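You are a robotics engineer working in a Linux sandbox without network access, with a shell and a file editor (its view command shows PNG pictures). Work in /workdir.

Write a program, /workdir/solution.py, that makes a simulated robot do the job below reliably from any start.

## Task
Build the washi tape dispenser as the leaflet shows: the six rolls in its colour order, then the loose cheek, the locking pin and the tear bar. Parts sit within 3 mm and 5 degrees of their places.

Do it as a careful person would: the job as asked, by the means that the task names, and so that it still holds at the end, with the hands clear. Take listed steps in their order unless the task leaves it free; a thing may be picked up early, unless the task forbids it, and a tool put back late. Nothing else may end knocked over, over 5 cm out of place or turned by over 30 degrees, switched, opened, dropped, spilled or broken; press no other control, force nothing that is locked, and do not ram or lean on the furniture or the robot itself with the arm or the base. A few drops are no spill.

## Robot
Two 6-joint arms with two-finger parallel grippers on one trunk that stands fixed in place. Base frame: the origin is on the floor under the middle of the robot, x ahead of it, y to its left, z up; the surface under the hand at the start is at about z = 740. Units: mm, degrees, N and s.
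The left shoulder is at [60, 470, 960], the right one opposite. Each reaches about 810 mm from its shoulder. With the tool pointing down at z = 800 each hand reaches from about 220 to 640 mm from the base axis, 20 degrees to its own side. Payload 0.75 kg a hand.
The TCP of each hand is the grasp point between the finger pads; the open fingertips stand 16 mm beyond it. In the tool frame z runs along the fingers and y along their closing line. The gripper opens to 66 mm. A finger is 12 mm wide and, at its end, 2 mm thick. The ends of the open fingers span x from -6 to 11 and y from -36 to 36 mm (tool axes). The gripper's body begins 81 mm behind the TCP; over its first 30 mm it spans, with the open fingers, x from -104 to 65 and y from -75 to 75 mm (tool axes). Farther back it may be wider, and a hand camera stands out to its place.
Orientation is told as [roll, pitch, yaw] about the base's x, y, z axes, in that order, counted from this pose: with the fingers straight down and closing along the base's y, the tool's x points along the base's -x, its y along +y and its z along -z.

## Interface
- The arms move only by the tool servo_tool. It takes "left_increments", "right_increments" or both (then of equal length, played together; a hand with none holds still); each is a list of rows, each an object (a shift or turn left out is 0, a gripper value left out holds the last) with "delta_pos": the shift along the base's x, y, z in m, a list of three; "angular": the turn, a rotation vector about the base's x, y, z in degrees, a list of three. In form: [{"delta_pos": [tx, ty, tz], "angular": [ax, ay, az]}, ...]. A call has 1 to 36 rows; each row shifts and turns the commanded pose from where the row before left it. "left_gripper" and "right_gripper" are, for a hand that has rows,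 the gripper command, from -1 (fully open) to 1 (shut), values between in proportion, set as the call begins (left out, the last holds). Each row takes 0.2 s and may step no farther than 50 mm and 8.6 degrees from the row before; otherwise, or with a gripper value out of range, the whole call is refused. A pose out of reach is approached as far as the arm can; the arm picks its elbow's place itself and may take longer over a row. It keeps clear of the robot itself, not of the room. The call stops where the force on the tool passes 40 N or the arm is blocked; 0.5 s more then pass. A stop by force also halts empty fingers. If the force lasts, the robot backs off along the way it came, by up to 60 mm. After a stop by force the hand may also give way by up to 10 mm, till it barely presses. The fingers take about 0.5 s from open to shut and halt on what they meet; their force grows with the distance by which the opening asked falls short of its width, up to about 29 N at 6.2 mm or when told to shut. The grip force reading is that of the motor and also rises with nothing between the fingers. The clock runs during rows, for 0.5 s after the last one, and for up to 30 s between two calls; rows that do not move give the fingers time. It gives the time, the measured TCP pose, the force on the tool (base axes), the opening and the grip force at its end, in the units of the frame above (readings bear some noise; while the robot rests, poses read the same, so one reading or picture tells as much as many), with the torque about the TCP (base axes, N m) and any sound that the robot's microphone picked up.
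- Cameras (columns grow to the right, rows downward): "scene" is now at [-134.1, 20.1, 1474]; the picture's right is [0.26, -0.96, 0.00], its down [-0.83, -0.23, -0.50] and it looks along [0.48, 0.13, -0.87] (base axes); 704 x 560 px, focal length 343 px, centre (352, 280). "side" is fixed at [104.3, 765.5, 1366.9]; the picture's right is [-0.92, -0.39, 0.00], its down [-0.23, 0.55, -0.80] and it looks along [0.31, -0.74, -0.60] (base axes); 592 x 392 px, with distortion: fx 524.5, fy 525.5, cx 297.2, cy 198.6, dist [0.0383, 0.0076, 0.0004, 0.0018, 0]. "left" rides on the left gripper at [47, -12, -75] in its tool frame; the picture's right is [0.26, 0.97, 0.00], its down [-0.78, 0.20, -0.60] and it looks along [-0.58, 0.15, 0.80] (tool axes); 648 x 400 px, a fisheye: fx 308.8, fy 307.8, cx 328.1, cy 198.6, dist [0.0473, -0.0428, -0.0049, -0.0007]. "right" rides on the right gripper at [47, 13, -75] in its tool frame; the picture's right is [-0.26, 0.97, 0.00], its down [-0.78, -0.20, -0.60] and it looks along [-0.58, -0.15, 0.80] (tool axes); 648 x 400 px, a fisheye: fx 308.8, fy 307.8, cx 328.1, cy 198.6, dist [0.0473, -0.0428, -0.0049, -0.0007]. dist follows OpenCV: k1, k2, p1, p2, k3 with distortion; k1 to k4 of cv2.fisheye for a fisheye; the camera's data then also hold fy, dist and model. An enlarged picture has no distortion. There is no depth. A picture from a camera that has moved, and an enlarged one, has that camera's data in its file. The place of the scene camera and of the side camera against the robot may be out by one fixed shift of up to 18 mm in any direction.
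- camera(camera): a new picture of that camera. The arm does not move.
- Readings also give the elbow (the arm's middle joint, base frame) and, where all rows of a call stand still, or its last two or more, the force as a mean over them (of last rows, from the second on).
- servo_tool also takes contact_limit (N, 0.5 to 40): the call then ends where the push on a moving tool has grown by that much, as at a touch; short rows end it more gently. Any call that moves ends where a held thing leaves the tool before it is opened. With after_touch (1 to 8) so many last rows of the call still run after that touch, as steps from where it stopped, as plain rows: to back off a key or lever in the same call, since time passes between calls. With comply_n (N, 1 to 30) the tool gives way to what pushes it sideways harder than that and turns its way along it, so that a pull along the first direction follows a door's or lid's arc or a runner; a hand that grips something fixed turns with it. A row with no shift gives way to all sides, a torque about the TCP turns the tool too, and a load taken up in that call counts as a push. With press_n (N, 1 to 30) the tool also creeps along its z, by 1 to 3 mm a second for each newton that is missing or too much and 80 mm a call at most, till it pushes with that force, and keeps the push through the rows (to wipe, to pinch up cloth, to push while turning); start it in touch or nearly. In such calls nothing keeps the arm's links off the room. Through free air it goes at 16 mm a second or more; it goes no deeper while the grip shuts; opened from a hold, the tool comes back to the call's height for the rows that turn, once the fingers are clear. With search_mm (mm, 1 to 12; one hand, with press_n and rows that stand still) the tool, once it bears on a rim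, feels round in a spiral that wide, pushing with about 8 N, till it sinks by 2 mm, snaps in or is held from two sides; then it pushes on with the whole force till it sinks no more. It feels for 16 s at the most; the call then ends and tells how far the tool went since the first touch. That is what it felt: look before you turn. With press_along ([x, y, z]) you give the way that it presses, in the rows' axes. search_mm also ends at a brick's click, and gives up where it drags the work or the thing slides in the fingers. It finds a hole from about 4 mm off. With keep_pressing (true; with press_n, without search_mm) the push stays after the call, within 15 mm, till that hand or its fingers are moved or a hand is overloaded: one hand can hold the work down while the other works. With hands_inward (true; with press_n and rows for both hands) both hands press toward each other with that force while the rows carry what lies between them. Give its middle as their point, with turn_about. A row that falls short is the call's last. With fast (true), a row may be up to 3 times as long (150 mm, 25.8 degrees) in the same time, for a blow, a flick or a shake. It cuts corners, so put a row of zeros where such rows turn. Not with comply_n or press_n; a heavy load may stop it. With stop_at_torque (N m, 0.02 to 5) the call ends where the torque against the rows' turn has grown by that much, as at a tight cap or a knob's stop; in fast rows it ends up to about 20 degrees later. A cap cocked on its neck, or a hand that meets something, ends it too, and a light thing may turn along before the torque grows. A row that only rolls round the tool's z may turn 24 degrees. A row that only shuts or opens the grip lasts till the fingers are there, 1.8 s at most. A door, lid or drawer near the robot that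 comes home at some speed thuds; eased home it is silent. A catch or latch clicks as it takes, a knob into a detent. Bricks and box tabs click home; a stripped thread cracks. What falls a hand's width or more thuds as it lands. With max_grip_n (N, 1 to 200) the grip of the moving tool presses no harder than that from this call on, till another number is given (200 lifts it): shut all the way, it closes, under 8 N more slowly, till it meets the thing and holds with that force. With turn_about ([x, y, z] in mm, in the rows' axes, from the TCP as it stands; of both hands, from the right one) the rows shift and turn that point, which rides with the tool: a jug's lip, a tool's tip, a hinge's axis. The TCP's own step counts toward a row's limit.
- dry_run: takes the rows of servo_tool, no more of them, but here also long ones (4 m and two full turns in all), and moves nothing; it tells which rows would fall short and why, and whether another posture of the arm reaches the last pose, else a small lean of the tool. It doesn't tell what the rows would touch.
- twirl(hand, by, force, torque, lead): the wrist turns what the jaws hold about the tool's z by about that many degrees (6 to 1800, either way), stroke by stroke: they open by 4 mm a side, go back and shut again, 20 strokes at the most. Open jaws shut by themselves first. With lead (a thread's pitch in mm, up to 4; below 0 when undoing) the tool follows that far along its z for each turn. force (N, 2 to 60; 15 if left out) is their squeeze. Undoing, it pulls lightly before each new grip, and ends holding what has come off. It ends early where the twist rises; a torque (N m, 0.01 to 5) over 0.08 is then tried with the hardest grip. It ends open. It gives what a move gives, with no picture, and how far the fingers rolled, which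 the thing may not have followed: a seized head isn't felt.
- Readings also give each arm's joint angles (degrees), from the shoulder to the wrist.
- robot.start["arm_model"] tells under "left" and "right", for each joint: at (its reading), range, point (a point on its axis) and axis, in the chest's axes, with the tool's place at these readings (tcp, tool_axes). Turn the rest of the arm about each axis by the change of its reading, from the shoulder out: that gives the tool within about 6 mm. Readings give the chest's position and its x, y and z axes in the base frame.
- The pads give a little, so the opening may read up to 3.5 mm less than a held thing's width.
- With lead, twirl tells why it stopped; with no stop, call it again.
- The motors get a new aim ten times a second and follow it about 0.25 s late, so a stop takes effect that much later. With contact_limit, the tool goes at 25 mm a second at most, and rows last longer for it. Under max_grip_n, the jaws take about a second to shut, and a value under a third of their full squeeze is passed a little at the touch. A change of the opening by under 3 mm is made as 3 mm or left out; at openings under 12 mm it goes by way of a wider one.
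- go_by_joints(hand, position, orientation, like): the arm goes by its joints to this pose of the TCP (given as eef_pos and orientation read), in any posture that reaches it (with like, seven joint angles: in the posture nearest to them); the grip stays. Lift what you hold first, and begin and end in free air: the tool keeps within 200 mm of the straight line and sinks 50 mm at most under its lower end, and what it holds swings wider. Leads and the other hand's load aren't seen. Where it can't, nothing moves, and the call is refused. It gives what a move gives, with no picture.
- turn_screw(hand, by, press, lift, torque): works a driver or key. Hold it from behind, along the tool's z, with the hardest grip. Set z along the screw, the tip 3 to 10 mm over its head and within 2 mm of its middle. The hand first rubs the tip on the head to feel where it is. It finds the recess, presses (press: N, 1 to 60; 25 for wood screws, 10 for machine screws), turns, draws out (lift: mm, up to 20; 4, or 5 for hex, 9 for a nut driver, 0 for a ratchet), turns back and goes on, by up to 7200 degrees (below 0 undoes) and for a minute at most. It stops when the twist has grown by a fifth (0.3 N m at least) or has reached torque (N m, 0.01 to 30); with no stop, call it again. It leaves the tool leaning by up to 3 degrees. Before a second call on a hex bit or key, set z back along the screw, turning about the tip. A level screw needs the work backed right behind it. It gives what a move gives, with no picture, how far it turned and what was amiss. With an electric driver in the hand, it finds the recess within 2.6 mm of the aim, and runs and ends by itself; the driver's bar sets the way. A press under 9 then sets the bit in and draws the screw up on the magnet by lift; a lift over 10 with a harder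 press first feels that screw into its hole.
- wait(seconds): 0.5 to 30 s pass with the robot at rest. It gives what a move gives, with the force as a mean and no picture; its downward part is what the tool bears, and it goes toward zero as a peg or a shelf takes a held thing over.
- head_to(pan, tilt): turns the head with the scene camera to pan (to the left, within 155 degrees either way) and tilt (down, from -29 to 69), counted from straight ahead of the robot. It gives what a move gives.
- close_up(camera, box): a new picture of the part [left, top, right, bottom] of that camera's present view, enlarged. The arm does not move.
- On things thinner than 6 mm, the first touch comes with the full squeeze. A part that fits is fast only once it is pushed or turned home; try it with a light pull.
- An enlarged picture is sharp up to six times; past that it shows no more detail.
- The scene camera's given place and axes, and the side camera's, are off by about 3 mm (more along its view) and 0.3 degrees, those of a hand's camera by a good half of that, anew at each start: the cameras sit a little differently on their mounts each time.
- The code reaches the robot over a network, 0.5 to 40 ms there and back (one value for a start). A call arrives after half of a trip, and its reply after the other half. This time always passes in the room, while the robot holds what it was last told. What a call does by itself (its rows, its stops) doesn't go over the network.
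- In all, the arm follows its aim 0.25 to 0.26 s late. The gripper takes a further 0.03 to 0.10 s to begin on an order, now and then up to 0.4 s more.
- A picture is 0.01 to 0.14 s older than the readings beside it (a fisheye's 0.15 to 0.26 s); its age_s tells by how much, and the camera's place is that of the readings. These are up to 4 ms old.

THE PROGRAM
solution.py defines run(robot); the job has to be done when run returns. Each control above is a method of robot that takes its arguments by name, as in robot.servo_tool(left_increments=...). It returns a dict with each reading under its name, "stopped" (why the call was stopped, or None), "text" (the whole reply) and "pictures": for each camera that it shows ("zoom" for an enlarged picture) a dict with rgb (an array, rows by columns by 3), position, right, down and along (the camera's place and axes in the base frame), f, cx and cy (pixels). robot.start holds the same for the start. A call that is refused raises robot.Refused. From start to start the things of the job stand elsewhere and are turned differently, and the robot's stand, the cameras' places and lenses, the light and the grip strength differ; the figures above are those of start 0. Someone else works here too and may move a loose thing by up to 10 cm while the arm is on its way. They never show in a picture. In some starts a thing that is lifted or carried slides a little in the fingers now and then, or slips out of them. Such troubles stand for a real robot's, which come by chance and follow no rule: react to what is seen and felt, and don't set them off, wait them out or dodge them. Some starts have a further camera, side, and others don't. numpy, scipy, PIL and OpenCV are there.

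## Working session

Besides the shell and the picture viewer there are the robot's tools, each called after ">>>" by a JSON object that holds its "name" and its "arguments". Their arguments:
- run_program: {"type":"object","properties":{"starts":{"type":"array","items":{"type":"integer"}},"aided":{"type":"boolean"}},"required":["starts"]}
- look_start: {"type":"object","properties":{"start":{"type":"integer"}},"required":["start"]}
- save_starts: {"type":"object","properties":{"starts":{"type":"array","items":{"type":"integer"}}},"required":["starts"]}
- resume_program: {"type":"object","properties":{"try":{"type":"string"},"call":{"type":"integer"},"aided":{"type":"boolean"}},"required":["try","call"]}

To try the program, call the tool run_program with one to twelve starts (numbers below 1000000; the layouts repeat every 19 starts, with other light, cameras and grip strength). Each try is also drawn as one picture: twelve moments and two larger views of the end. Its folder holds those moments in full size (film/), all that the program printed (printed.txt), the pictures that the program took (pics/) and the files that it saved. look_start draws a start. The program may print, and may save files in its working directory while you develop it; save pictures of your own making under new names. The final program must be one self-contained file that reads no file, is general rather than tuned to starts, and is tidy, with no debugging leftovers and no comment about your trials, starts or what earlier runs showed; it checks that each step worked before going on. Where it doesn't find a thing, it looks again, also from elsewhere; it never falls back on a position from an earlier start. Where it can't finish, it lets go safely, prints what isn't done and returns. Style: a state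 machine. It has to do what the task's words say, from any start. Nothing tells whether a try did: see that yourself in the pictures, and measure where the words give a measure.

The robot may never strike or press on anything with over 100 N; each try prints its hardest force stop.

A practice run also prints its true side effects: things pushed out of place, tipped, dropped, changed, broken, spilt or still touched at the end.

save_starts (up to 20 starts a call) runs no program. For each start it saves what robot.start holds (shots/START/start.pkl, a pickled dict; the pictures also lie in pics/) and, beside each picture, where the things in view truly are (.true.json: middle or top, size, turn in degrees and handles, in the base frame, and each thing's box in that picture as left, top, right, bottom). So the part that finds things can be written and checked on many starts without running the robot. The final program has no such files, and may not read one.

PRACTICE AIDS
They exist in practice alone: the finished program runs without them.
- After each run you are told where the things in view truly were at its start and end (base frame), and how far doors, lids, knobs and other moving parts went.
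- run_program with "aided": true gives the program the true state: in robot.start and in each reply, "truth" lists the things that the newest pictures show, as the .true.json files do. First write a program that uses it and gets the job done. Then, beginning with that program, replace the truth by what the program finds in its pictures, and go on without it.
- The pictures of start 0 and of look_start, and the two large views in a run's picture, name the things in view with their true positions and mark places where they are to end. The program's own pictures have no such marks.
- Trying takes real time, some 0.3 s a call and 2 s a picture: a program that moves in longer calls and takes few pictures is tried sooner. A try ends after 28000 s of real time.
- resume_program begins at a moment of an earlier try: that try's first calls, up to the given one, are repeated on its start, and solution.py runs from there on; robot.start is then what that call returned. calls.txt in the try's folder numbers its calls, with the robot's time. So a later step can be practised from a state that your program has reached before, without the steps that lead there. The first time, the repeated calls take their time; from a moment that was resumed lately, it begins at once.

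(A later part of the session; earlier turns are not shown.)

```bash
cd /workdir && cat src/20_mesh.py src/25_palette.py src/27_parts.py src/30_vision.py
```

```text
# ---------------------------------------------------------------- models

MATERIALS = ('grey', 'black', 'teal', 'wood', 'walnut', 'brass',
             'blue', 'yellow', 'red', 'green', 'purple', 'orange')
GREY, BLACK, TEAL, WOOD, WALNUT, BRASS = range(6)
COLOURS = MATERIALS[6:]


class Mesh:
    """Closed solids of flat faces. A solid is a list of equally long rings joined by quads."""

    def __init__(self, *solids):
        points, faces = np.zeros((0, 3)), []
        for rings, paint, closed in solids:
            count, size = np.shape(rings)[:2]
            own, index = np.unique(np.concatenate(rings), axis=0, return_index=True, return_inverse=True)[1:]
            index = own[index].reshape(count, size) + len(points)
            points, paint = np.vstack([points, *rings]), np.broadcast_to(paint, count)
            hull = [(index[np.ix_([i, (i + 1) % count], [j, (j + 1) % size])].ravel()[[0, 1, 3, 2]], paint[i])
                    for i in range(count - (not closed)) for j in range(size)]
            if not closed:
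                hull += [(index[0, ::-1], paint[0]), (index[-1], paint[-1])]
            way = 1 if sum(self.area(points[f]) @ points[f[0]] for f, _ in hull) > 0 else -1
            corners = [frozenset(f) for f, _ in hull]
            faces += [(f[::way], p) for f, p in hull if corners.count(frozenset(f)) == 1]
        self.points, self.faces, self.paint = points, [f for f, _ in faces], np.array([p for _, p in faces])
        self.normals = np.array([unit(self.area(self.points[f])) for f in self.faces])
        self.anchors = np.array([f[0] for f in self.faces])
        shared = {}
        for k, face in enumerate(self.faces):
            for a, b in zip(face, np.roll(face, -1)):
                shared.setdefault((min(a, b), max(a, b)), []).append(k)
        self.edges, self.sides = np.array(list(shared)), np.array(list(shared.values()))
        one, other = self.sides.T
        self.marked = ((self.normals[one] * self.normals[other]).sum(1) < 0.5) | (self.paint[one] != self.paint[other])

    @staticmethod
    def area(polygon):
        return np.cross(polygon, np.roll(polygon, -1, 0)).sum(0)


def rounded(corners, steps=4):
    """Outline through corners (u, v, radius), each rounded by its radius."""
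    out = []
    for before, here, after in zip(np.roll(corners, 1, 0), np.array(corners, float), np.roll(corners, -1, 0)):
        if here[2] == 0:
            out.append(here[:2])
            continue
        a, b = unit(before[:2] - here[:2]), unit(after[:2] - here[:2])
        half = np.radians(angle(a, b)) / 2
        centre = here[:2] + unit(a + b) * here[2] / np.sin(half)
        ends = [here[:2] + d * here[2] / np.tan(half) - centre for d in (a, b)]
        out += [centre + here[2] * unit(ends[0] * (1 - s) + ends[1] * s) for s in np.linspace(0, 1, steps + 1)]
    return np.array(out)


def oblong(u, v, radius=0.0):
    return rounded([(-u, -v, radius), (u, -v, radius), (u, v, radius), (-u, v, radius)], 3)


def circle(radius, count=32):
    a = np.arange(count) * 2 * np.pi / count
    return radius * np.c_[np.cos(a), np.sin(a)]


def solid(axis, sections, paint, at=(0, 0, 0), closed=False):
    """A solid along an axis from sections (place on the axis, outline in the other two axes)."""
    return [np.insert(outline, axis, s, axis=1) + at for s, outline in sections], paint, closed


def lathe(axis, profile, paint, at=(0, 0, 0), closed=False):
    return solid(axis, [(s, circle(r)) for s, r in profile], paint, at, closed)


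def cuboid(size, paint, at):
    return solid(2, [(s * size[2] / 2, oblong(size[0] / 2, size[1] / 2)) for s in (-1, 1)], paint, at)


# Tones of each material, counted from the table's: mean, spread and the three correlations.
PALETTE = (
    ('grey', (0.00, 0.00, -0.14), (0.019, 0.024, 0.165), (-0.25, -0.11, 0.10)),
    ('grey', (0.03, -0.04, -0.66), (0.035, 0.045, 0.217), (-0.72, -0.17, 0.17)),
    ('black', (0.02, 0.00, -1.67), (0.030, 0.036, 0.286), (0.10, -0.16, 0.18)),
    ('teal', (-0.21, 0.04, -0.87), (0.039, 0.027, 0.225), (-0.13, -0.05, 0.43)),
    ('wood', (0.26, -0.32, -0.54), (0.033, 0.054, 0.246), (-0.71, -0.17, 0.20)),
    ('walnut', (0.23, -0.14, -1.18), (0.057, 0.070, 0.265), (-0.82, -0.25, 0.22)),
    ('brass', (0.41, -0.91, -1.42), (0.071, 0.104, 0.254), (-0.28, -0.85, 0.19)),
    ('brass', (0.24, -0.76, -0.53), (0.019, 0.050, 0.168), (-0.32, -0.30, 0.19)),
    ('blue', (-0.27, 0.38, -0.67), (0.054, 0.049, 0.331), (-0.79, 0.51, -0.43)),
    ('blue', (-0.39, 0.47, -0.59), (0.055, 0.038, 0.161), (-0.73, 0.13, -0.01)),
    ('yellow', (0.17, -0.79, -0.47), (0.029, 0.106, 0.337), (-0.65, -0.72, 0.52)),
    ('yellow', (0.17, -0.92, -0.30), (0.021, 0.075, 0.180), (-0.27, -0.49, 0.21)),
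    ('red', (0.85, -0.05, -0.68), (0.133, 0.031, 0.183), (-0.30, -0.52, 0.45)),
    ('red', (0.94, -0.07, -1.25), (0.060, 0.030, 0.310), (-0.21, 0.55, -0.26)),
    ('green', (-0.41, -0.35, -0.71), (0.052, 0.042, 0.295), (0.68, 0.30, 0.49)),
    ('green', (-0.54, -0.42, -0.63), (0.037, 0.035, 0.174), (0.57, -0.04, 0.28)),
    ('purple', (0.29, 0.46, -0.64), (0.056, 0.070, 0.380), (0.82, -0.78, -0.55)),
    ('purple', (0.35, 0.59, -0.49), (0.031, 0.045, 0.154), (0.70, -0.19, -0.03)),
    ('orange', (0.55, -0.63, -0.91), (0.053, 0.115, 0.351), (-0.83, -0.54, 0.30)),
    ('orange', (0.55, -0.67, -0.44), (0.037, 0.114, 0.169), (-0.82, -0.51, 0.54)),
)


# ---------------------------------------------------------------- the things of the job

TABLE = 740.0
# The stand's x runs along the axle from the fixed cheek to the tenon; the slots lie toward -y.
AXLE = shift(0, 7, 56)
ROLL_PLACES = [AXLE @ shift(x, 0, -1.7) for x in -51.8 + 15.71 * np.arange(6)]
CHEEK_PLACE, PIN_PLACE, BAR_PLACE = AXLE @ shift(43), shift(55.2, 7, 12), shift(-12.5, -32, 44)
CHEEK_OUTLINE = rounded([(-50, -44, 0), (30, -44, 0), (30, 28, 11.6), (-24.1, 28, 7.9), (-28, 6, 0), (-36.3, 6, 1.9),
                         (-36.3, -6, 0), (-41.7, -6, 0), (-41.7, 6, 1.9), (-50, 6, 1.9)])
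SHEET = turn(x=62)


@dataclass(eq=False)
class Kind:
    """What is known of a sort of thing.

    blocks: (centre, half size, rounding about x) of the room it takes. lies: how it can rest, above
    the table. period: the turn about the vertical that leaves it alike. wobble: its tilt at rest.
    proof: the share of its outline that a picture must bear out.
    """
    mesh: Mesh
    blocks: list
    material: int
    lies: list
    period: float = 360.0
    wobble: float = 0.1
    proof: float = 0.68


def stand_kind():
    at = AXLE[:3, 3]
    plate = [(z, oblong(87.5 - cut, 49 - cut, 3.8 - cut))
             for z, cut in ((0, 3.5), (1.05, 1.05), (3.5, 0), (8.5, 0), (10.95, 1.05), (12, 3.5))]
    mesh = Mesh(solid(2, plate, TEAL), solid(0, [(-76, CHEEK_OUTLINE), (-60, CHEEK_OUTLINE)], WOOD, at),
                lathe(0, [(-60, 13.6), (32, 13.6), (35, 10.6)], WOOD, at),
                solid(0, [(x, oblong(h, h, 0.8)) for x, h in ((35, 9.1), (67.5, 9.1), (70, 6.6))], WOOD, at),
                lathe(2, [(8, 3.65), (9.15, 3.65)], WALNUT, at + (55.2, 0, 0)))
    blocks = [((0, 0, 6), (87.5, 49, 6), 0), ((-68, 9, 48), (8, 28, 36), 8), ((-68, -31, 37), (8, 12, 25), 0),
              ((-12.5, 7, 56), (47.5, 13.5, 13.5), 13.5), ((52.5, 7, 56), (17.5, 9, 9), 0)]
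    return Kind(mesh, blocks, TEAL, [shift()])


def roll_kind(colour):
    paint = MATERIALS.index(colour)
    section = [(-7.5, 15.35), (-7.5, 16.3), (-7.5, 22.2), (7.5, 22.2), (7.5, 16.3), (7.5, 15.35)]
    mesh = Mesh(lathe(0, section, [GREY, paint, paint, paint, GREY, GREY], closed=True))
    lies = [shift(z=27), shift(z=22.2), shift(z=7.5) @ turn(y=-90)]
    return Kind(mesh, [((0, 0, 0), (7.5, 22, 22), 22)], paint, lies, 180, 1.0)


def cheek_kind():
    hole = [(-9.6, -44), (-9.6, -9.6), (-9.6, 9.6), (9.6, 9.6), (9.6, -9.6), (-9.6, -9.6), (-9.6, -44)]
    outline = np.vstack([CHEEK_OUTLINE[:1], hole, CHEEK_OUTLINE[1:]])
    lies = [shift(z=44), shift(z=8) @ turn(y=90), shift(z=8) @ turn(y=-90), shift(z=30) @ turn(x=-90)]
    return Kind(Mesh(solid(0, [(-8, outline), (8, outline)], WOOD)),
                [((0, 2, -8), (8, 28, 36), 8), ((0, -38, -19), (8, 12, 25), 0)], WOOD, lies)


def pin_kind():
    mesh = Mesh(lathe(2, [(0, 0.9), (1.1, 2.2), (3.6, 2.95), (76.5, 2.95)], BRASS),
                lathe(2, [(76.5, 8), (89, 8), (90.2, 7.75), (91.1, 7.1), (91.75, 6.2), (92, 5)], WALNUT))
    return Kind(mesh, [((0, 0, 38), (3, 3, 38), 0), ((0, 0, 84), (8, 8, 8), 0)], BRASS,
                [shift(z=4), shift(z=3) @ turn(y=86.2)], 360, 1.5)


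def bar_kind():
    outline = np.array([(-69, 32), (-69, 6), (-45, 6), (-45, 0), (45, 0), (45, 6), (69, 6), (69, 32)], float)
    return Kind(Mesh(solid(1, [(-2, outline), (2, outline)], BRASS)),
                [((0, 0, 19), (69, 2, 13), 0), ((0, 0, 3), (45, 2, 3), 0)], BRASS,
                [shift(z=20), shift(z=2) @ turn(x=90)], 360, 1.0)


def rest_kind():
    half = np.array([(26, 0), (26, 4.6), (21.5, 4.6), (21.5, 10), (13.4, 10), (13.4, 4.6)])
    outline = np.vstack([half, half[::-1] * (-1, 1)])
    return Kind(Mesh(solid(0, [(-85, outline), (85, outline)], WALNUT)),
                [((0, 0, 2.5), (85, 26, 2.5), 0), ((0, 0, 5), (85, 21.5, 5), 0)], WALNUT, [shift()], 180, proof=0.55)


def block_kind():
    return Kind(Mesh(cuboid((195, 44, 26), WALNUT, (0, 0, 13))), [((0, 0, 13), (97.5, 22, 13), 0)], WALNUT,
                [shift()], 180, proof=0.5)


def leaflet_kind():
    outline = np.array([(0, 0), (193, 0), (141, 265)], float)
    blocks = [((0, 100 + z * 0.27, z), (210, 95 - z * 0.27 + 5, 10), 0) for z in range(10, 271, 20)]
    return Kind(Mesh(solid(0, [(-210, outline), (210, outline)], GREY)), blocks, GREY, [shift()])


def deck_kind():
    """The robot's own plate, which reaches over the near edge of the table."""
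    return Kind(Mesh(cuboid((300, 1100, 20), BLACK, (0, 0, 0))), [((0, 0, 0), (150, 550, 10), 0)], GREY, [shift()])


# ---------------------------------------------------------------- pictures

class Node:
    """A frame that rides on its parent: a thing with a model, a hand or a camera."""

    def __init__(self, name, local, parent=None, mesh=None):
        self.name, self.local, self.parent, self.mesh = name, local, parent, mesh

    @property
    def pose(self):
        return self.local if self.parent is None else self.parent.pose @ self.local

    @property
    def located(self):
        return self.local is not None and (self.parent is None or self.parent.located)

    def put(self, where, parent=None):
        self.parent = parent
        self.local = where if parent is None else inv(parent.pose) @ where

    def rides_on(self, node):
        return self is node or (self.parent is not None and self.parent.rides_on(node))


def camera_pose(picture):
    axes = np.array([picture['right'], picture['down'], picture['along']], float).T
    u, _, v = np.linalg.svd(axes)
    return pose(picture['position'], u @ v)


def tones(rgb):
    """Per pixel: log red over green, log blue over green, log brightness."""
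    level = np.log(np.asarray(rgb, np.float32) + 8)
    red, green, blue = np.moveaxis(level, -1, 0)
    return np.stack([red - green, blue - green, (red + 2 * green + blue) / 4], -1)


def classify(tone):
    """Share of each material in explaining tones that are counted from the table's."""
    flat = tone.reshape(-1, 3)
    out = np.zeros((len(MATERIALS), len(flat)), np.float32)
    for name, mean, spread, ties in PALETTE:
        cov = np.eye(3)
        cov[[0, 0, 1], [1, 2, 2]] = cov[[1, 2, 2], [0, 0, 1]] = ties
        root = np.linalg.inv(np.linalg.cholesky(cov * np.outer(spread, spread))).astype(np.float32)
        d = (flat - np.float32(mean)) @ root.T
        out[MATERIALS.index(name)] += np.prod(np.diag(root)) / (1 + np.einsum('ij,ij->i', d, d) / 8) ** 6
    out /= out.sum(0) + 1e-4
    return out.reshape((-1,) + tone.shape[:-1])


class View:
    """An enlarged picture, white-balanced on the table, and the camera frame that took it."""

    def __init__(self, picture, camera, white):
        self.camera, self.rgb = camera, picture['rgb']
        self.f, self.centre = picture['f'], np.array([picture['cx'], picture['cy']]) - 0.5
        self.size = np.array(self.rgb.shape[1::-1])
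        self.tone = tones(cv2.GaussianBlur(np.float32(self.rgb), (0, 0), 0.9))
        self.tone -= self.table_tone(white)
        self.share = classify(self.tone)

    def table_tone(self, white):
        tone = self.tone[::6, ::6].reshape(-1, 3)
        plain = tone[(np.linalg.norm(tone[:, :2] - white[:2], axis=1) < 0.12) & (tone[:, 2] > white[2] - 0.6)]
        return np.median(plain, 0) if len(plain) > 300 else white

    def pixels(self, local):
        return self.f * local[..., :2] / np.maximum(local[..., 2:], 1e-3) + self.centre

    def project(self, points):
        return self.pixels(apply(inv(self.camera.pose), points))

    def on_level(self, pixels, height):
        """Where the rays of these pixels meet a level plane."""
        camera = self.camera.pose
        flat = (np.asarray(pixels, float) - self.centre) / self.f
        rays = np.insert(flat, 2, 1.0, axis=-1) @ camera[:3, :3].T
        return camera[:3, 3] + rays * (height - camera[2, 3]) / np.minimum(rays[..., 2:], -1e-3)

    def render(self, things, scale=1.0):
        """Inverse depth, material and index of the thing for each pixel (-1 where there is none)."""
        width, height = (self.size * scale).astype(int)
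        near = np.zeros((height, width), np.float32)
        paint, owner = np.full((2, height, width), -1, np.int8)
        f, centre = self.f * scale, (self.centre + 0.5) * scale - 0.5
        xs, ys = np.float32((np.arange(width) - centre[0]) / f), np.float32((np.arange(height) - centre[1]) / f)
        for number, thing in enumerate(things):
            t, mesh = inv(self.camera.pose) @ thing.pose, thing.mesh
            points, normals = apply(t, mesh.points), mesh.normals @ t[:3, :3].T
            flat = f * points[:, :2] / np.maximum(points[:, 2:], 8) + centre
            if points[:, 2].max() < 8 or (flat.max(0) < 0).any() or (flat.min(0) > (width, height)).any():
                continue
            offsets = (normals * points[mesh.anchors]).sum(1)
            fixed, depths = np.round(flat * 8).astype(np.int32), np.maximum(points[:, 2], 8).tolist()
            for k in np.flatnonzero(offsets < -1e-3):
                corners = fixed[mesh.faces[k]]
                x, y, w, h = cv2.boundingRect(corners >> 3)
                x0, y0, x1, y1 = max(x, 0), max(y, 0), min(x + w + 1, width), min(y + h + 1, height)
                if x1 <= x0 or y1 <= y0:
                    continue
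                mask = cv2.fillPoly(np.zeros((y1 - y0, x1 - x0), np.uint8), [corners - (8 * x0, 8 * y0)], 1, shift=3)
                a, b, c = (normals[k] / offsets[k]).tolist()
                own = [depths[i] for i in mesh.faces[k]]
                value = np.minimum(a * xs[x0:x1] + (b * ys[y0:y1] + c)[:, None], 1 / min(own))
                box = np.s_[y0:y1, x0:x1]
                wins = (value > near[box]) & mask.view(bool)
                near[box][wins], paint[box][wins], owner[box][wins] = value[wins], mesh.paint[k], number
        return near, paint, owner

    def best_shift(self, things, wanted, limit, scale=0.25):
        """The shift in pixels that best lays the wanted things on their materials, and its gain."""
        _, paint, owner = self.render(things, scale)
        own = np.isin(owner, [things.index(thing) for thing in wanted])
        pad = int(limit * scale)
        score = np.zeros((2 * pad + 1, 2 * pad + 1), np.float32)
        small = lambda layer: cv2.resize(layer, paint.shape[::-1], interpolation=cv2.INTER_AREA)
        for k in np.unique(paint[own & (paint > BLACK)]):
            proof = (1.6 * small(self.share[k]) + 0.6 * small(self.share[BLACK]) - 0.6) * (own | (paint != k))
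            score += cv2.matchTemplate(np.pad(proof, pad), np.float32(own & (paint == k)), cv2.TM_CCORR)
        score -= 0.02 * np.hypot(*np.mgrid[-pad:pad + 1, -pad:pad + 1])
        best = np.unravel_index(score.argmax(), score.shape)
        return (np.array(best[::-1]) - pad) / scale, float(score[best])

    def contours(self, things, wanted):
        """Points on the visible edges of the wanted things, with the materials on their two sides."""
        near, paint, _ = self.render(things)
        farthest, out = cv2.erode(near, np.ones((3, 3), np.uint8)), []
        for thing in wanted:
            t, mesh = inv(self.camera.pose) @ thing.pose, thing.mesh
            points = apply(t, mesh.points)
            front = ((mesh.normals @ t[:3, :3].T * points[mesh.anchors]).sum(1) < 0)[mesh.sides]
            shown = (front[:, 0] != front[:, 1]) | (front.all(1) & mesh.marked)
            edges = mesh.edges[shown & (points[mesh.edges, 2] > 8).all(1)]
            span = np.diff(self.pixels(points)[edges], axis=1)[:, 0]
            length = np.linalg.norm(span, axis=1) + 1e-6
            count = np.clip(np.round(length / 5), 1, 150).astype(int)
            which = np.repeat(np.arange(len(edges)), count)
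            along = (np.arange(len(which)) - (np.cumsum(count) - count)[which] + 0.5) / count[which]
            ends = mesh.points[edges[which]]
            model = ends[:, 0] + along[:, None] * (ends[:, 1] - ends[:, 0])
            local = apply(t, model)
            at, normal = self.pixels(local), (span[:, ::-1] * (1, -1) / length[:, None])[which]
            keep = np.flatnonzero(((at > 5) & (at < self.size - 6)).all(1))
            look = lambda image, step: image[tuple(np.round(at[keep] + step * normal[keep]).astype(int).T[::-1])]
            keep = keep[look(farthest, 0) * (local[keep, 2] - 0.6) < 1]
            sides = np.maximum(np.c_[look(paint, -3), look(paint, 3)], GREY)
            keep, sides = keep[(sides != BLACK).all(1)], sides[(sides != BLACK).all(1)]
            step = np.abs(look(near, -3) - look(near, 3)) * local[keep, 2] ** 2
            if len(keep):
                out.append(Contour(self, thing, model[keep], normal[keep], sides,
                                   np.minimum(length / count / 5, 1)[which][keep], step))
        return out


class Contour:
    """Edge points of one thing in one view, and where the picture shows them."""

    def __init__(self, view, thing, model, normal, sides, weight, step):
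        self.view, self.thing, self.model, self.normal, self.sides = view, thing, model, normal, sides
        self.plain = sides[:, 0] == sides[:, 1]
        self.weight = weight * np.where(self.plain, np.where(step > 4, 0.4, 0.2), 1.0)

    def match(self, reach):
        """Searches across each edge for the step that best parts its two materials."""
        view, count = self.view, len(self.model)
        at = view.project(apply(self.thing.pose, self.model))
        steps = np.arange(-reach - 4, reach + 5)
        line = at[:, None] + steps[:, None] * self.normal[:, None]
        aside = 1.5 * (self.normal[:, ::-1] * (1, -1))[:, None]
        read = lambda image, where: cv2.remap(image, np.float32(where), None, cv2.INTER_LINEAR, None, cv2.BORDER_REPLICATE)
        level = np.float32(view.rgb)
        level = sum(read(level, line + k * aside) for k in (-1, 0, 1)) / 3
        level = cv2.GaussianBlur(level, (5, 1), 0.9)
        slope = np.linalg.norm(level[:, 5:-3] - level[:, 3:-5], axis=2) / (level.mean((1, 2))[:, None] + 15)
        share = np.array([read(layer, line) for layer in view.share])
        before = lambda p: sum(p[:, k:k + 2 * reach + 1] for k in range(3)) / 3
        after = lambda p: sum(p[:, 6 + k:6 + k + 2 * reach + 1] for k in range(3)) / 3
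        first, second = (share[self.sides[:, k], np.arange(count)] for k in (0, 1))
        parting = (before(first) - after(first) + after(second) - before(second)) / 2
        parting = np.where(self.plain[:, None], 0.6 * np.minimum(before(first), after(first)), parting)
        dark = np.maximum(before(share[BLACK]), after(share[BLACK]))
        peak = np.zeros_like(slope, bool)
        peak[:, 1:-1] = (slope[:, 1:-1] >= slope[:, :-2]) & (slope[:, 1:-1] > slope[:, 2:])
        quality = peak * np.clip(parting, 0, 1) * np.clip((slope - 0.03) / 0.12, 0, 1) * (dark < 0.5)
        best = (quality * np.sqrt(slope) / (1 + (steps[4:-4] / reach) ** 2)).argmax(1).clip(1, 2 * reach - 1)
        a, b, c = (slope[np.arange(count), best + k] for k in (-1, 0, 1))
        offset = best - reach + np.clip((c - a) / np.maximum(4 * b - 2 * a - 2 * c, 1e-6), -0.5, 0.5)
        self.quality = np.clip(quality[np.arange(count), best] * 2.5, 0, 1)
        self.found = at + offset[:, None] * self.normal
        self.open = dark[:, reach] < 0.5

    def misses(self):
        """Pixels between model and picture across each edge, the points, and the pixels' slope by them."""
        view = self.view
        points = apply(self.thing.pose, self.model)
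        camera = view.camera.pose
        local = apply(inv(camera), points)
        miss = ((view.pixels(local) - self.found) * self.normal).sum(1)
        slope = np.c_[self.normal, -(self.normal * local[:, :2]).sum(1) / local[:, 2]] * view.f / local[:, 2:]
        return miss, points, slope @ camera[:3, :3].T

    def jacobian(self, nodes, points, slope):
        blocks = []
        for node in nodes:
            sign = int(self.thing.rides_on(node)) - int(self.view.camera.rides_on(node))
            axes = sign * (np.eye(3) if node.parent is None else node.parent.pose[:3, :3])
            blocks += [slope @ axes, np.radians(np.cross(points - node.pose[:3, 3], slope) @ axes)]
        return np.hstack(blocks)


class Fit:
    """Moves the free frames till the edges of the wanted things lie on those in the views.

    free gives for each frame how far it may be off (mm and degrees, in its parent's axes), counted
    from where it is now or from the local pose given for it in origins.
    """

    def __init__(self, views, things, wanted, free, reaches=(14, 9, 5, 3), origins=None):
        nodes = list(free)
        origin = [(origins or {}).get(node, node.local) for node in nodes]
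        stiffness = 1 / np.maximum(np.concatenate([free[node] for node in nodes]), 1e-3) ** 2
        for reach in reaches:
            self.contours = [c for view in views for c in view.contours(things, wanted)]
            for scale in (reach / 2, reach / 3.5):
                for contour in self.contours:
                    contour.match(reach)
                for _ in range(3):
                    normal = np.diag(stiffness)
                    pull = stiffness * np.concatenate([change(o, n.local) for o, n in zip(origin, nodes)])
                    for contour in self.contours:
                        miss, points, slope = contour.misses()
                        rows = contour.jacobian(nodes, points, slope)
                        weight = 0.5 * contour.weight * contour.quality / (1 + (miss / scale) ** 2) ** 2
                        normal += rows.T @ (rows * weight[:, None])
                        pull += rows.T @ (weight * miss)
                    for node, step in zip(nodes, np.linalg.solve(normal, -pull).reshape(-1, 6)):
                        node.local = changed(node.local, step)
        self.doubt = dict(zip(nodes, np.sqrt(np.diag(np.linalg.inv(normal))).reshape(-1, 6)))

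    def support(self, thing):
        """The share of the thing's unhidden outline that the pictures bear out, and its length in pixels."""
        agreed = total = 0.0
        for contour in self.contours:
            if contour.thing is thing:
                weight = contour.weight * contour.open * ~contour.plain
                agreed += weight @ (contour.quality / (1 + (contour.misses()[0] / 1.8) ** 4))
                total += weight.sum()
        return agreed / (total + 2), 5 * agreed
```

```bash
cd /workdir && cat src/40_world.py
```

```text
# ---------------------------------------------------------------- what lies where

class Trouble(Exception):
    """A step has not worked out."""


class Thing(Node):
    def __init__(self, name, kind):
        super().__init__(name, None, None, kind.mesh)
        self.kind = kind
        points = kind.mesh.points
        self.middle = (points.min(0) + points.max(0)) / 2
        self.radius = np.linalg.norm(points - self.middle, axis=1).max()
        self.cloud = np.vstack([box_points(*block, 9) for block in kind.blocks])

    @property
    def centre(self):
        return apply(self.pose, self.middle)

    def slack(self, far=2.0):
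        """How far the thing may be from where it is thought to rest."""
        if self.parent is not None:
            return [far, far / 2, far / 2, 1.5, 1.5, 1.5]
        tilt = self.kind.wobble
        return [far, far, tilt / 2, tilt, tilt, far]

    def distance(self, points, where=None):
        """Distance of points from the thing; below zero inside it."""
        local, out = apply(inv(self.pose if where is None else where), points), np.inf
        for centre, half, rounding in self.kind.blocks:
            q = np.abs(local - centre) - half
            across = np.hypot(*np.maximum(q[:, 1:] + rounding, 0).T) + np.minimum(q[:, 1:].max(1) + rounding, 0) - rounding
            out = np.minimum(out, np.hypot(np.maximum(q[:, 0], 0), np.maximum(across, 0))
                             + np.minimum(np.maximum(q[:, 0], across), 0))
        return out


def box_points(centre, half, rounding, step):
    """Points on the skin of a box whose edges along x are rounded."""
    grid = np.stack(np.meshgrid(*[np.linspace(-1, 1, int(2 * h / step) + 2) for h in half]), -1).reshape(-1, 3)
    points = grid[np.abs(grid).max(1) == 1] * half
    core = np.clip(points[:, 1:], rounding - np.array(half[1:]), np.array(half[1:]) - rounding)
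    out = points[:, 1:] - core
    points[:, 1:] = core + out * np.minimum(1, rounding / (np.linalg.norm(out, axis=1, keepdims=True) + 1e-9))
    return points + centre


def clearance(points, margins, things):
    """The least room that the points have beyond their margins, against the things and the table."""
    least = (points[:, 2] - TABLE - margins).min()
    margins = np.broadcast_to(margins, len(points))
    for thing in things:
        near = np.linalg.norm(points - thing.centre, axis=1) < thing.radius + margins + 30
        if near.any():
            least = min(least, (thing.distance(points[near]) - margins[near]).min())
    return min(least, 30.0)


class Head:
    """The scene camera: finds things anywhere on the table."""

    def __init__(self, robot, things):
        self.robot, self.things = robot, things
        self.mount = Node('head', shift())
        self.camera = Node('scene', shift(), self.mount)
        self.white, self.whole, self.views, self.wide = None, None, [], None
        self.error = np.zeros(6)

    def aim(self, pan, tilt):
        self.robot.head_to(pan=pan, tilt=tilt)
        picture = self.robot.camera(camera='scene')['pictures']['scene']
        given = camera_pose(picture)
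        self.given = pose(given[:3, 3])
        self.mount.local, self.camera.local = changed(self.given, self.error), pose(rotation=given[:3, :3])
        if self.white is None:
            rough = View(picture, self.camera, np.zeros(3))
            table = np.stack(np.meshgrid(np.arange(320, 600, 5), np.arange(-250, 250, 5), [TABLE]), -1).reshape(-1, 3)
            u, v = np.clip(rough.project(table), 0, rough.size - 1).astype(int).T
            self.white = np.median(tones(picture['rgb'][v, u]), 0)
        self.whole = View(picture, self.camera, self.white)
        self.forget()

    def forget(self):
        """Something has moved, so the pictures at hand are stale."""
        self.views, self.wide = [], None

    def known(self):
        return [thing for thing in self.things if thing.located]

    def enlarged(self, points):
        pixels, size = self.whole.project(points), self.whole.size
        half = np.clip((np.ptp(pixels, axis=0) / size).max(), 1 / 6, 1) * size / 2
        middle = np.clip((pixels.min(0) + pixels.max(0)) / 2, half, size - half)
        box = [int(round(n)) for n in np.r_[middle - half, middle + half]]
        return View(self.robot.close_up(camera='scene', box=box)['pictures']['zoom'], self.camera, self.white)

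    def overview(self):
        if self.wide is None:
            self.wide = self.enlarged([(200, 520, TABLE), (200, -520, TABLE), (900, 0, 1050)])
        return self.wide

    def view_of(self, point, radius):
        """An enlarged picture that holds this ball."""
        ball = point + radius * np.vstack([np.eye(3), -np.eye(3)])
        for view in self.views:
            pixels = view.project(ball)
            if (pixels > 0).all() and (pixels < view.size).all():
                return view
        self.views.append(self.enlarged(point + (ball - point) * 1.15))
        return self.views[-1]

    def sightings(self, thing):
        """Spots on the table where unexplained patches of the thing's material show, best first."""
        view, material = self.overview(), thing.kind.material
        others = [other for other in self.known() if other is not thing]
        _, paint, owner = view.render(others)
        sheet = np.isin(owner, [k for k, other in enumerate(others) if other.name == 'leaflet'])
        told = cv2.dilate(np.uint8((paint == material) | sheet), np.ones((5, 5), np.uint8))
        patch = cv2.morphologyEx(np.uint8((view.share[material] > 0.4) & (told == 0)), cv2.MORPH_CLOSE, np.ones((3, 3), np.uint8))
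        _, _, stats, centres = cv2.connectedComponentsWithStats(patch)
        height = apply(thing.kind.lies[0], thing.middle)[2]
        spots, found = view.on_level(centres[1:], TABLE + height), []
        plain = cv2.blur(view.share[GREY], (61, 61))
        for spot, pixel, area in zip(spots, centres[1:].astype(int), stats[1:, cv2.CC_STAT_AREA]):
            size = area * (np.linalg.norm(spot - self.camera.pose[:3, 3]) / view.f / thing.radius) ** 2
            if area >= 6 and 120 < spot[0] < 950 and abs(spot[1]) < 750:
                found.append((abs(np.log(size / 0.8)) - 3 * plain[pixel[1], pixel[0]], spot))
        return [spot for _, spot in sorted(found, key=lambda item: item[0])]

    def guesses(self, thing, view, spot, lies, limit):
        """The likeliest resting poses near a spot, by the match of outline and materials."""
        things, found = [other for other in self.known() if other is not thing] + [thing], []
        for lie in lies:
            round_ = np.ptp(apply(lie, thing.mesh.points), axis=0)
            period = 1 if abs(round_[0] - round_[1]) < 1 else thing.kind.period
            for yaw in np.arange(0, period, 15 if thing.radius < 60 else 10):
                where = shift(z=TABLE) @ turn(z=yaw) @ lie
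                centre = apply(where, thing.middle)
                where[:2, 3] += (view.on_level(view.project(spot), centre[2]) - centre)[:2]
                thing.put(where)
                step, gain = view.best_shift(things, [thing], limit)
                found.append((gain, pose(view.on_level(view.project(thing.centre) + step, centre[2]) - thing.centre) @ where))
        return [where for gain, where in sorted(found, key=lambda item: -item[0])[:4] if gain > 0]

    def settle(self, thing, view, far=6.0, reaches=(18, 10, 5, 3)):
        """Fits one loose thing; tells how well and over what length its outline is borne out."""
        wanted = [other for other in self.known() if other.rides_on(thing)]
        return Fit([view], self.known(), wanted, {thing: thing.slack(far)}, reaches).support(thing)

    def find(self, thing):
        """Looks for a loose thing where it last was, then all over the table."""
        if thing.located and thing.parent is None:
            share, length = self.settle(thing, self.view_of(thing.centre, thing.radius + 15), 2.0, (8, 5, 3))
            if share > 0.75 and length > 80:
                return True
        thing.put(None)
        spots, best = self.sightings(thing)[:5], (thing.kind.proof, None)
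        for lies, spot in itertools.product((thing.kind.lies[:1], thing.kind.lies[1:]), spots):
            view = self.view_of(spot, thing.radius + 30)
            for where in self.guesses(thing, view, spot, lies, 110):
                thing.put(where)
                share, length = self.settle(thing, view)
                if share * min(length / 120, 1) > best[0]:
                    best = share * min(length / 120, 1), thing.local
            if best[0] > thing.kind.proof + 0.12:
                break
        thing.put(best[1])
        return thing.located

    def level(self):
        """Sets the camera's height and tilt by the known sizes of all that rests on the table."""
        loose = [thing for thing in self.known() if thing.kind.material != GREY and thing.parent is None]
        free = {self.mount: [0, 0, 12, 0.3, 0.3, 0], **{thing: thing.slack(20) for thing in loose}}
        Fit(self.views, self.known(), loose, free, (9, 5, 3), {self.mount: self.given})
        self.error = change(self.given, self.mount.local)

    def free_table(self, points):
        """Which of these points on the table plane do lie on the table."""
        view = self.overview()
        covered = cv2.dilate(np.uint8(view.render(self.known())[2] >= 0), np.ones((13, 13), np.uint8))
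        bare = cv2.erode(np.uint8(cv2.blur(view.share[GREY], (3, 3)) > 0.5) | covered, np.ones((5, 5), np.uint8))
        u, v = np.moveaxis(np.clip(view.project(points), 0, view.size - 1).astype(int), -1, 0)
        return bare[v, u] > 0


class Leaflet:
    """The sheet on its easel: a title over four by three panels, of which 2 to 7 each add a roll."""

    CORNERS = np.array([(x, y) for y in (273, 186, 99) for x in (-200, -100, 0, 100)], float)
    INK = np.vstack([[(x, 288) for x in range(-180, 121, 30)], CORNERS[1:7] + (64, -54), CORNERS[1:7] + (88, -9),
                     [(-175, 213), (-150, 206), (-125, 206), (20, 44), (45, 54), (50, 35), (75, 31)],
                     [(x, y) for x in (112, 150, 190) for y in (28, 69)]])
    PAPER = np.vstack([CORNERS[:11] + (50, -9), CORNERS[:11] + (32, -7), CORNERS[[0, 7, 8, 9, 10]] + (14, -81),
                       CORNERS[:8] + (90, -30), [(150, 288), (175, 288), (125, 15), (175, 15), (182, 83)]])

    def __init__(self, head, thing):
        self.head, self.thing = head, thing

    @staticmethod
    def on_sheet(points):
        return apply(SHEET, np.insert(np.asarray(points, float), 2, 0, axis=-1))

    def contrast(self, view, guesses, blur):
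        """For each (x, y, yaw): how much darker the picture is at the sheet's ink than at its paper."""
        shade = cv2.GaussianBlur(view.tone[..., 2], (0, 0), blur * view.f / 1000).clip(-1.0, 0.0)
        marks, out = self.on_sheet(np.vstack([self.INK, self.PAPER])), np.zeros(len(guesses))
        for yaw in np.unique(guesses[:, 2]):
            rows = guesses[:, 2] == yaw
            points = apply(turn(z=yaw), marks) + np.insert(guesses[rows, :2], 2, TABLE, axis=1)[:, None]
            seen = cv2.remap(shade, np.float32(view.project(points)), None, cv2.INTER_LINEAR, None, cv2.BORDER_CONSTANT, -0.4)
            ink, paper = seen[:, :len(self.INK)], seen[:, len(self.INK):]
            out[rows] = paper.mean(1) - ink.mean(1) - paper.std(1) / 2
        return out

    def search(self, view, around, spans, steps, blur):
        axes = [middle + np.arange(-span, span + 0.1, step) for middle, span, step in zip(around, spans, steps)]
        guesses = np.stack(np.meshgrid(*axes), -1).reshape(-1, 3)
        scores = self.contrast(view, guesses, blur)
        return guesses[scores.argmax()], scores.max()

    def find(self):
        view = self.head.overview()
        best, _ = self.search(view, (620, 50, -90), (280, 500, 80), (8, 8, 5), 5)
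        best, score = self.search(view, best, (12, 12, 6), (2, 2, 1), 2)
        self.thing.put(shift(best[0], best[1], TABLE) @ turn(z=best[2]) if score > 0.3 else None)
        return score > 0.3

    def read(self):
        """The rolls' colours in the order of the panels, or None where they can't be told."""
        where = self.thing.pose
        view = self.head.enlarged(apply(where, self.on_sheet([(x, y) for x in (-220, 220) for y in (-10, 310)])))
        best, _ = self.search(view, (where[0, 3], where[1, 3], yaw_of(where)), (10, 10, 3), (1, 1, 0.5), 2)
        self.thing.put(shift(best[0], best[1], TABLE) @ turn(z=best[2]))
        patches = [np.mgrid[78:99, -20:1].reshape(2, -1).T, np.mgrid[55:76, -70:-38].reshape(2, -1).T]
        votes = []
        for corner in self.CORNERS[1:7]:
            pixels = view.project(apply(self.thing.pose, self.on_sheet(corner + np.vstack(patches))))
            u, v = np.clip(pixels, 0, view.size - 1).astype(int).T
            votes.append(view.share[-len(COLOURS):, v, u].mean(1))
        order = [COLOURS[k] for k in np.argmax(votes, 1)]
        return order if len(set(order)) == len(COLOURS) and np.max(votes, 1).min() > 0.03 else None
```

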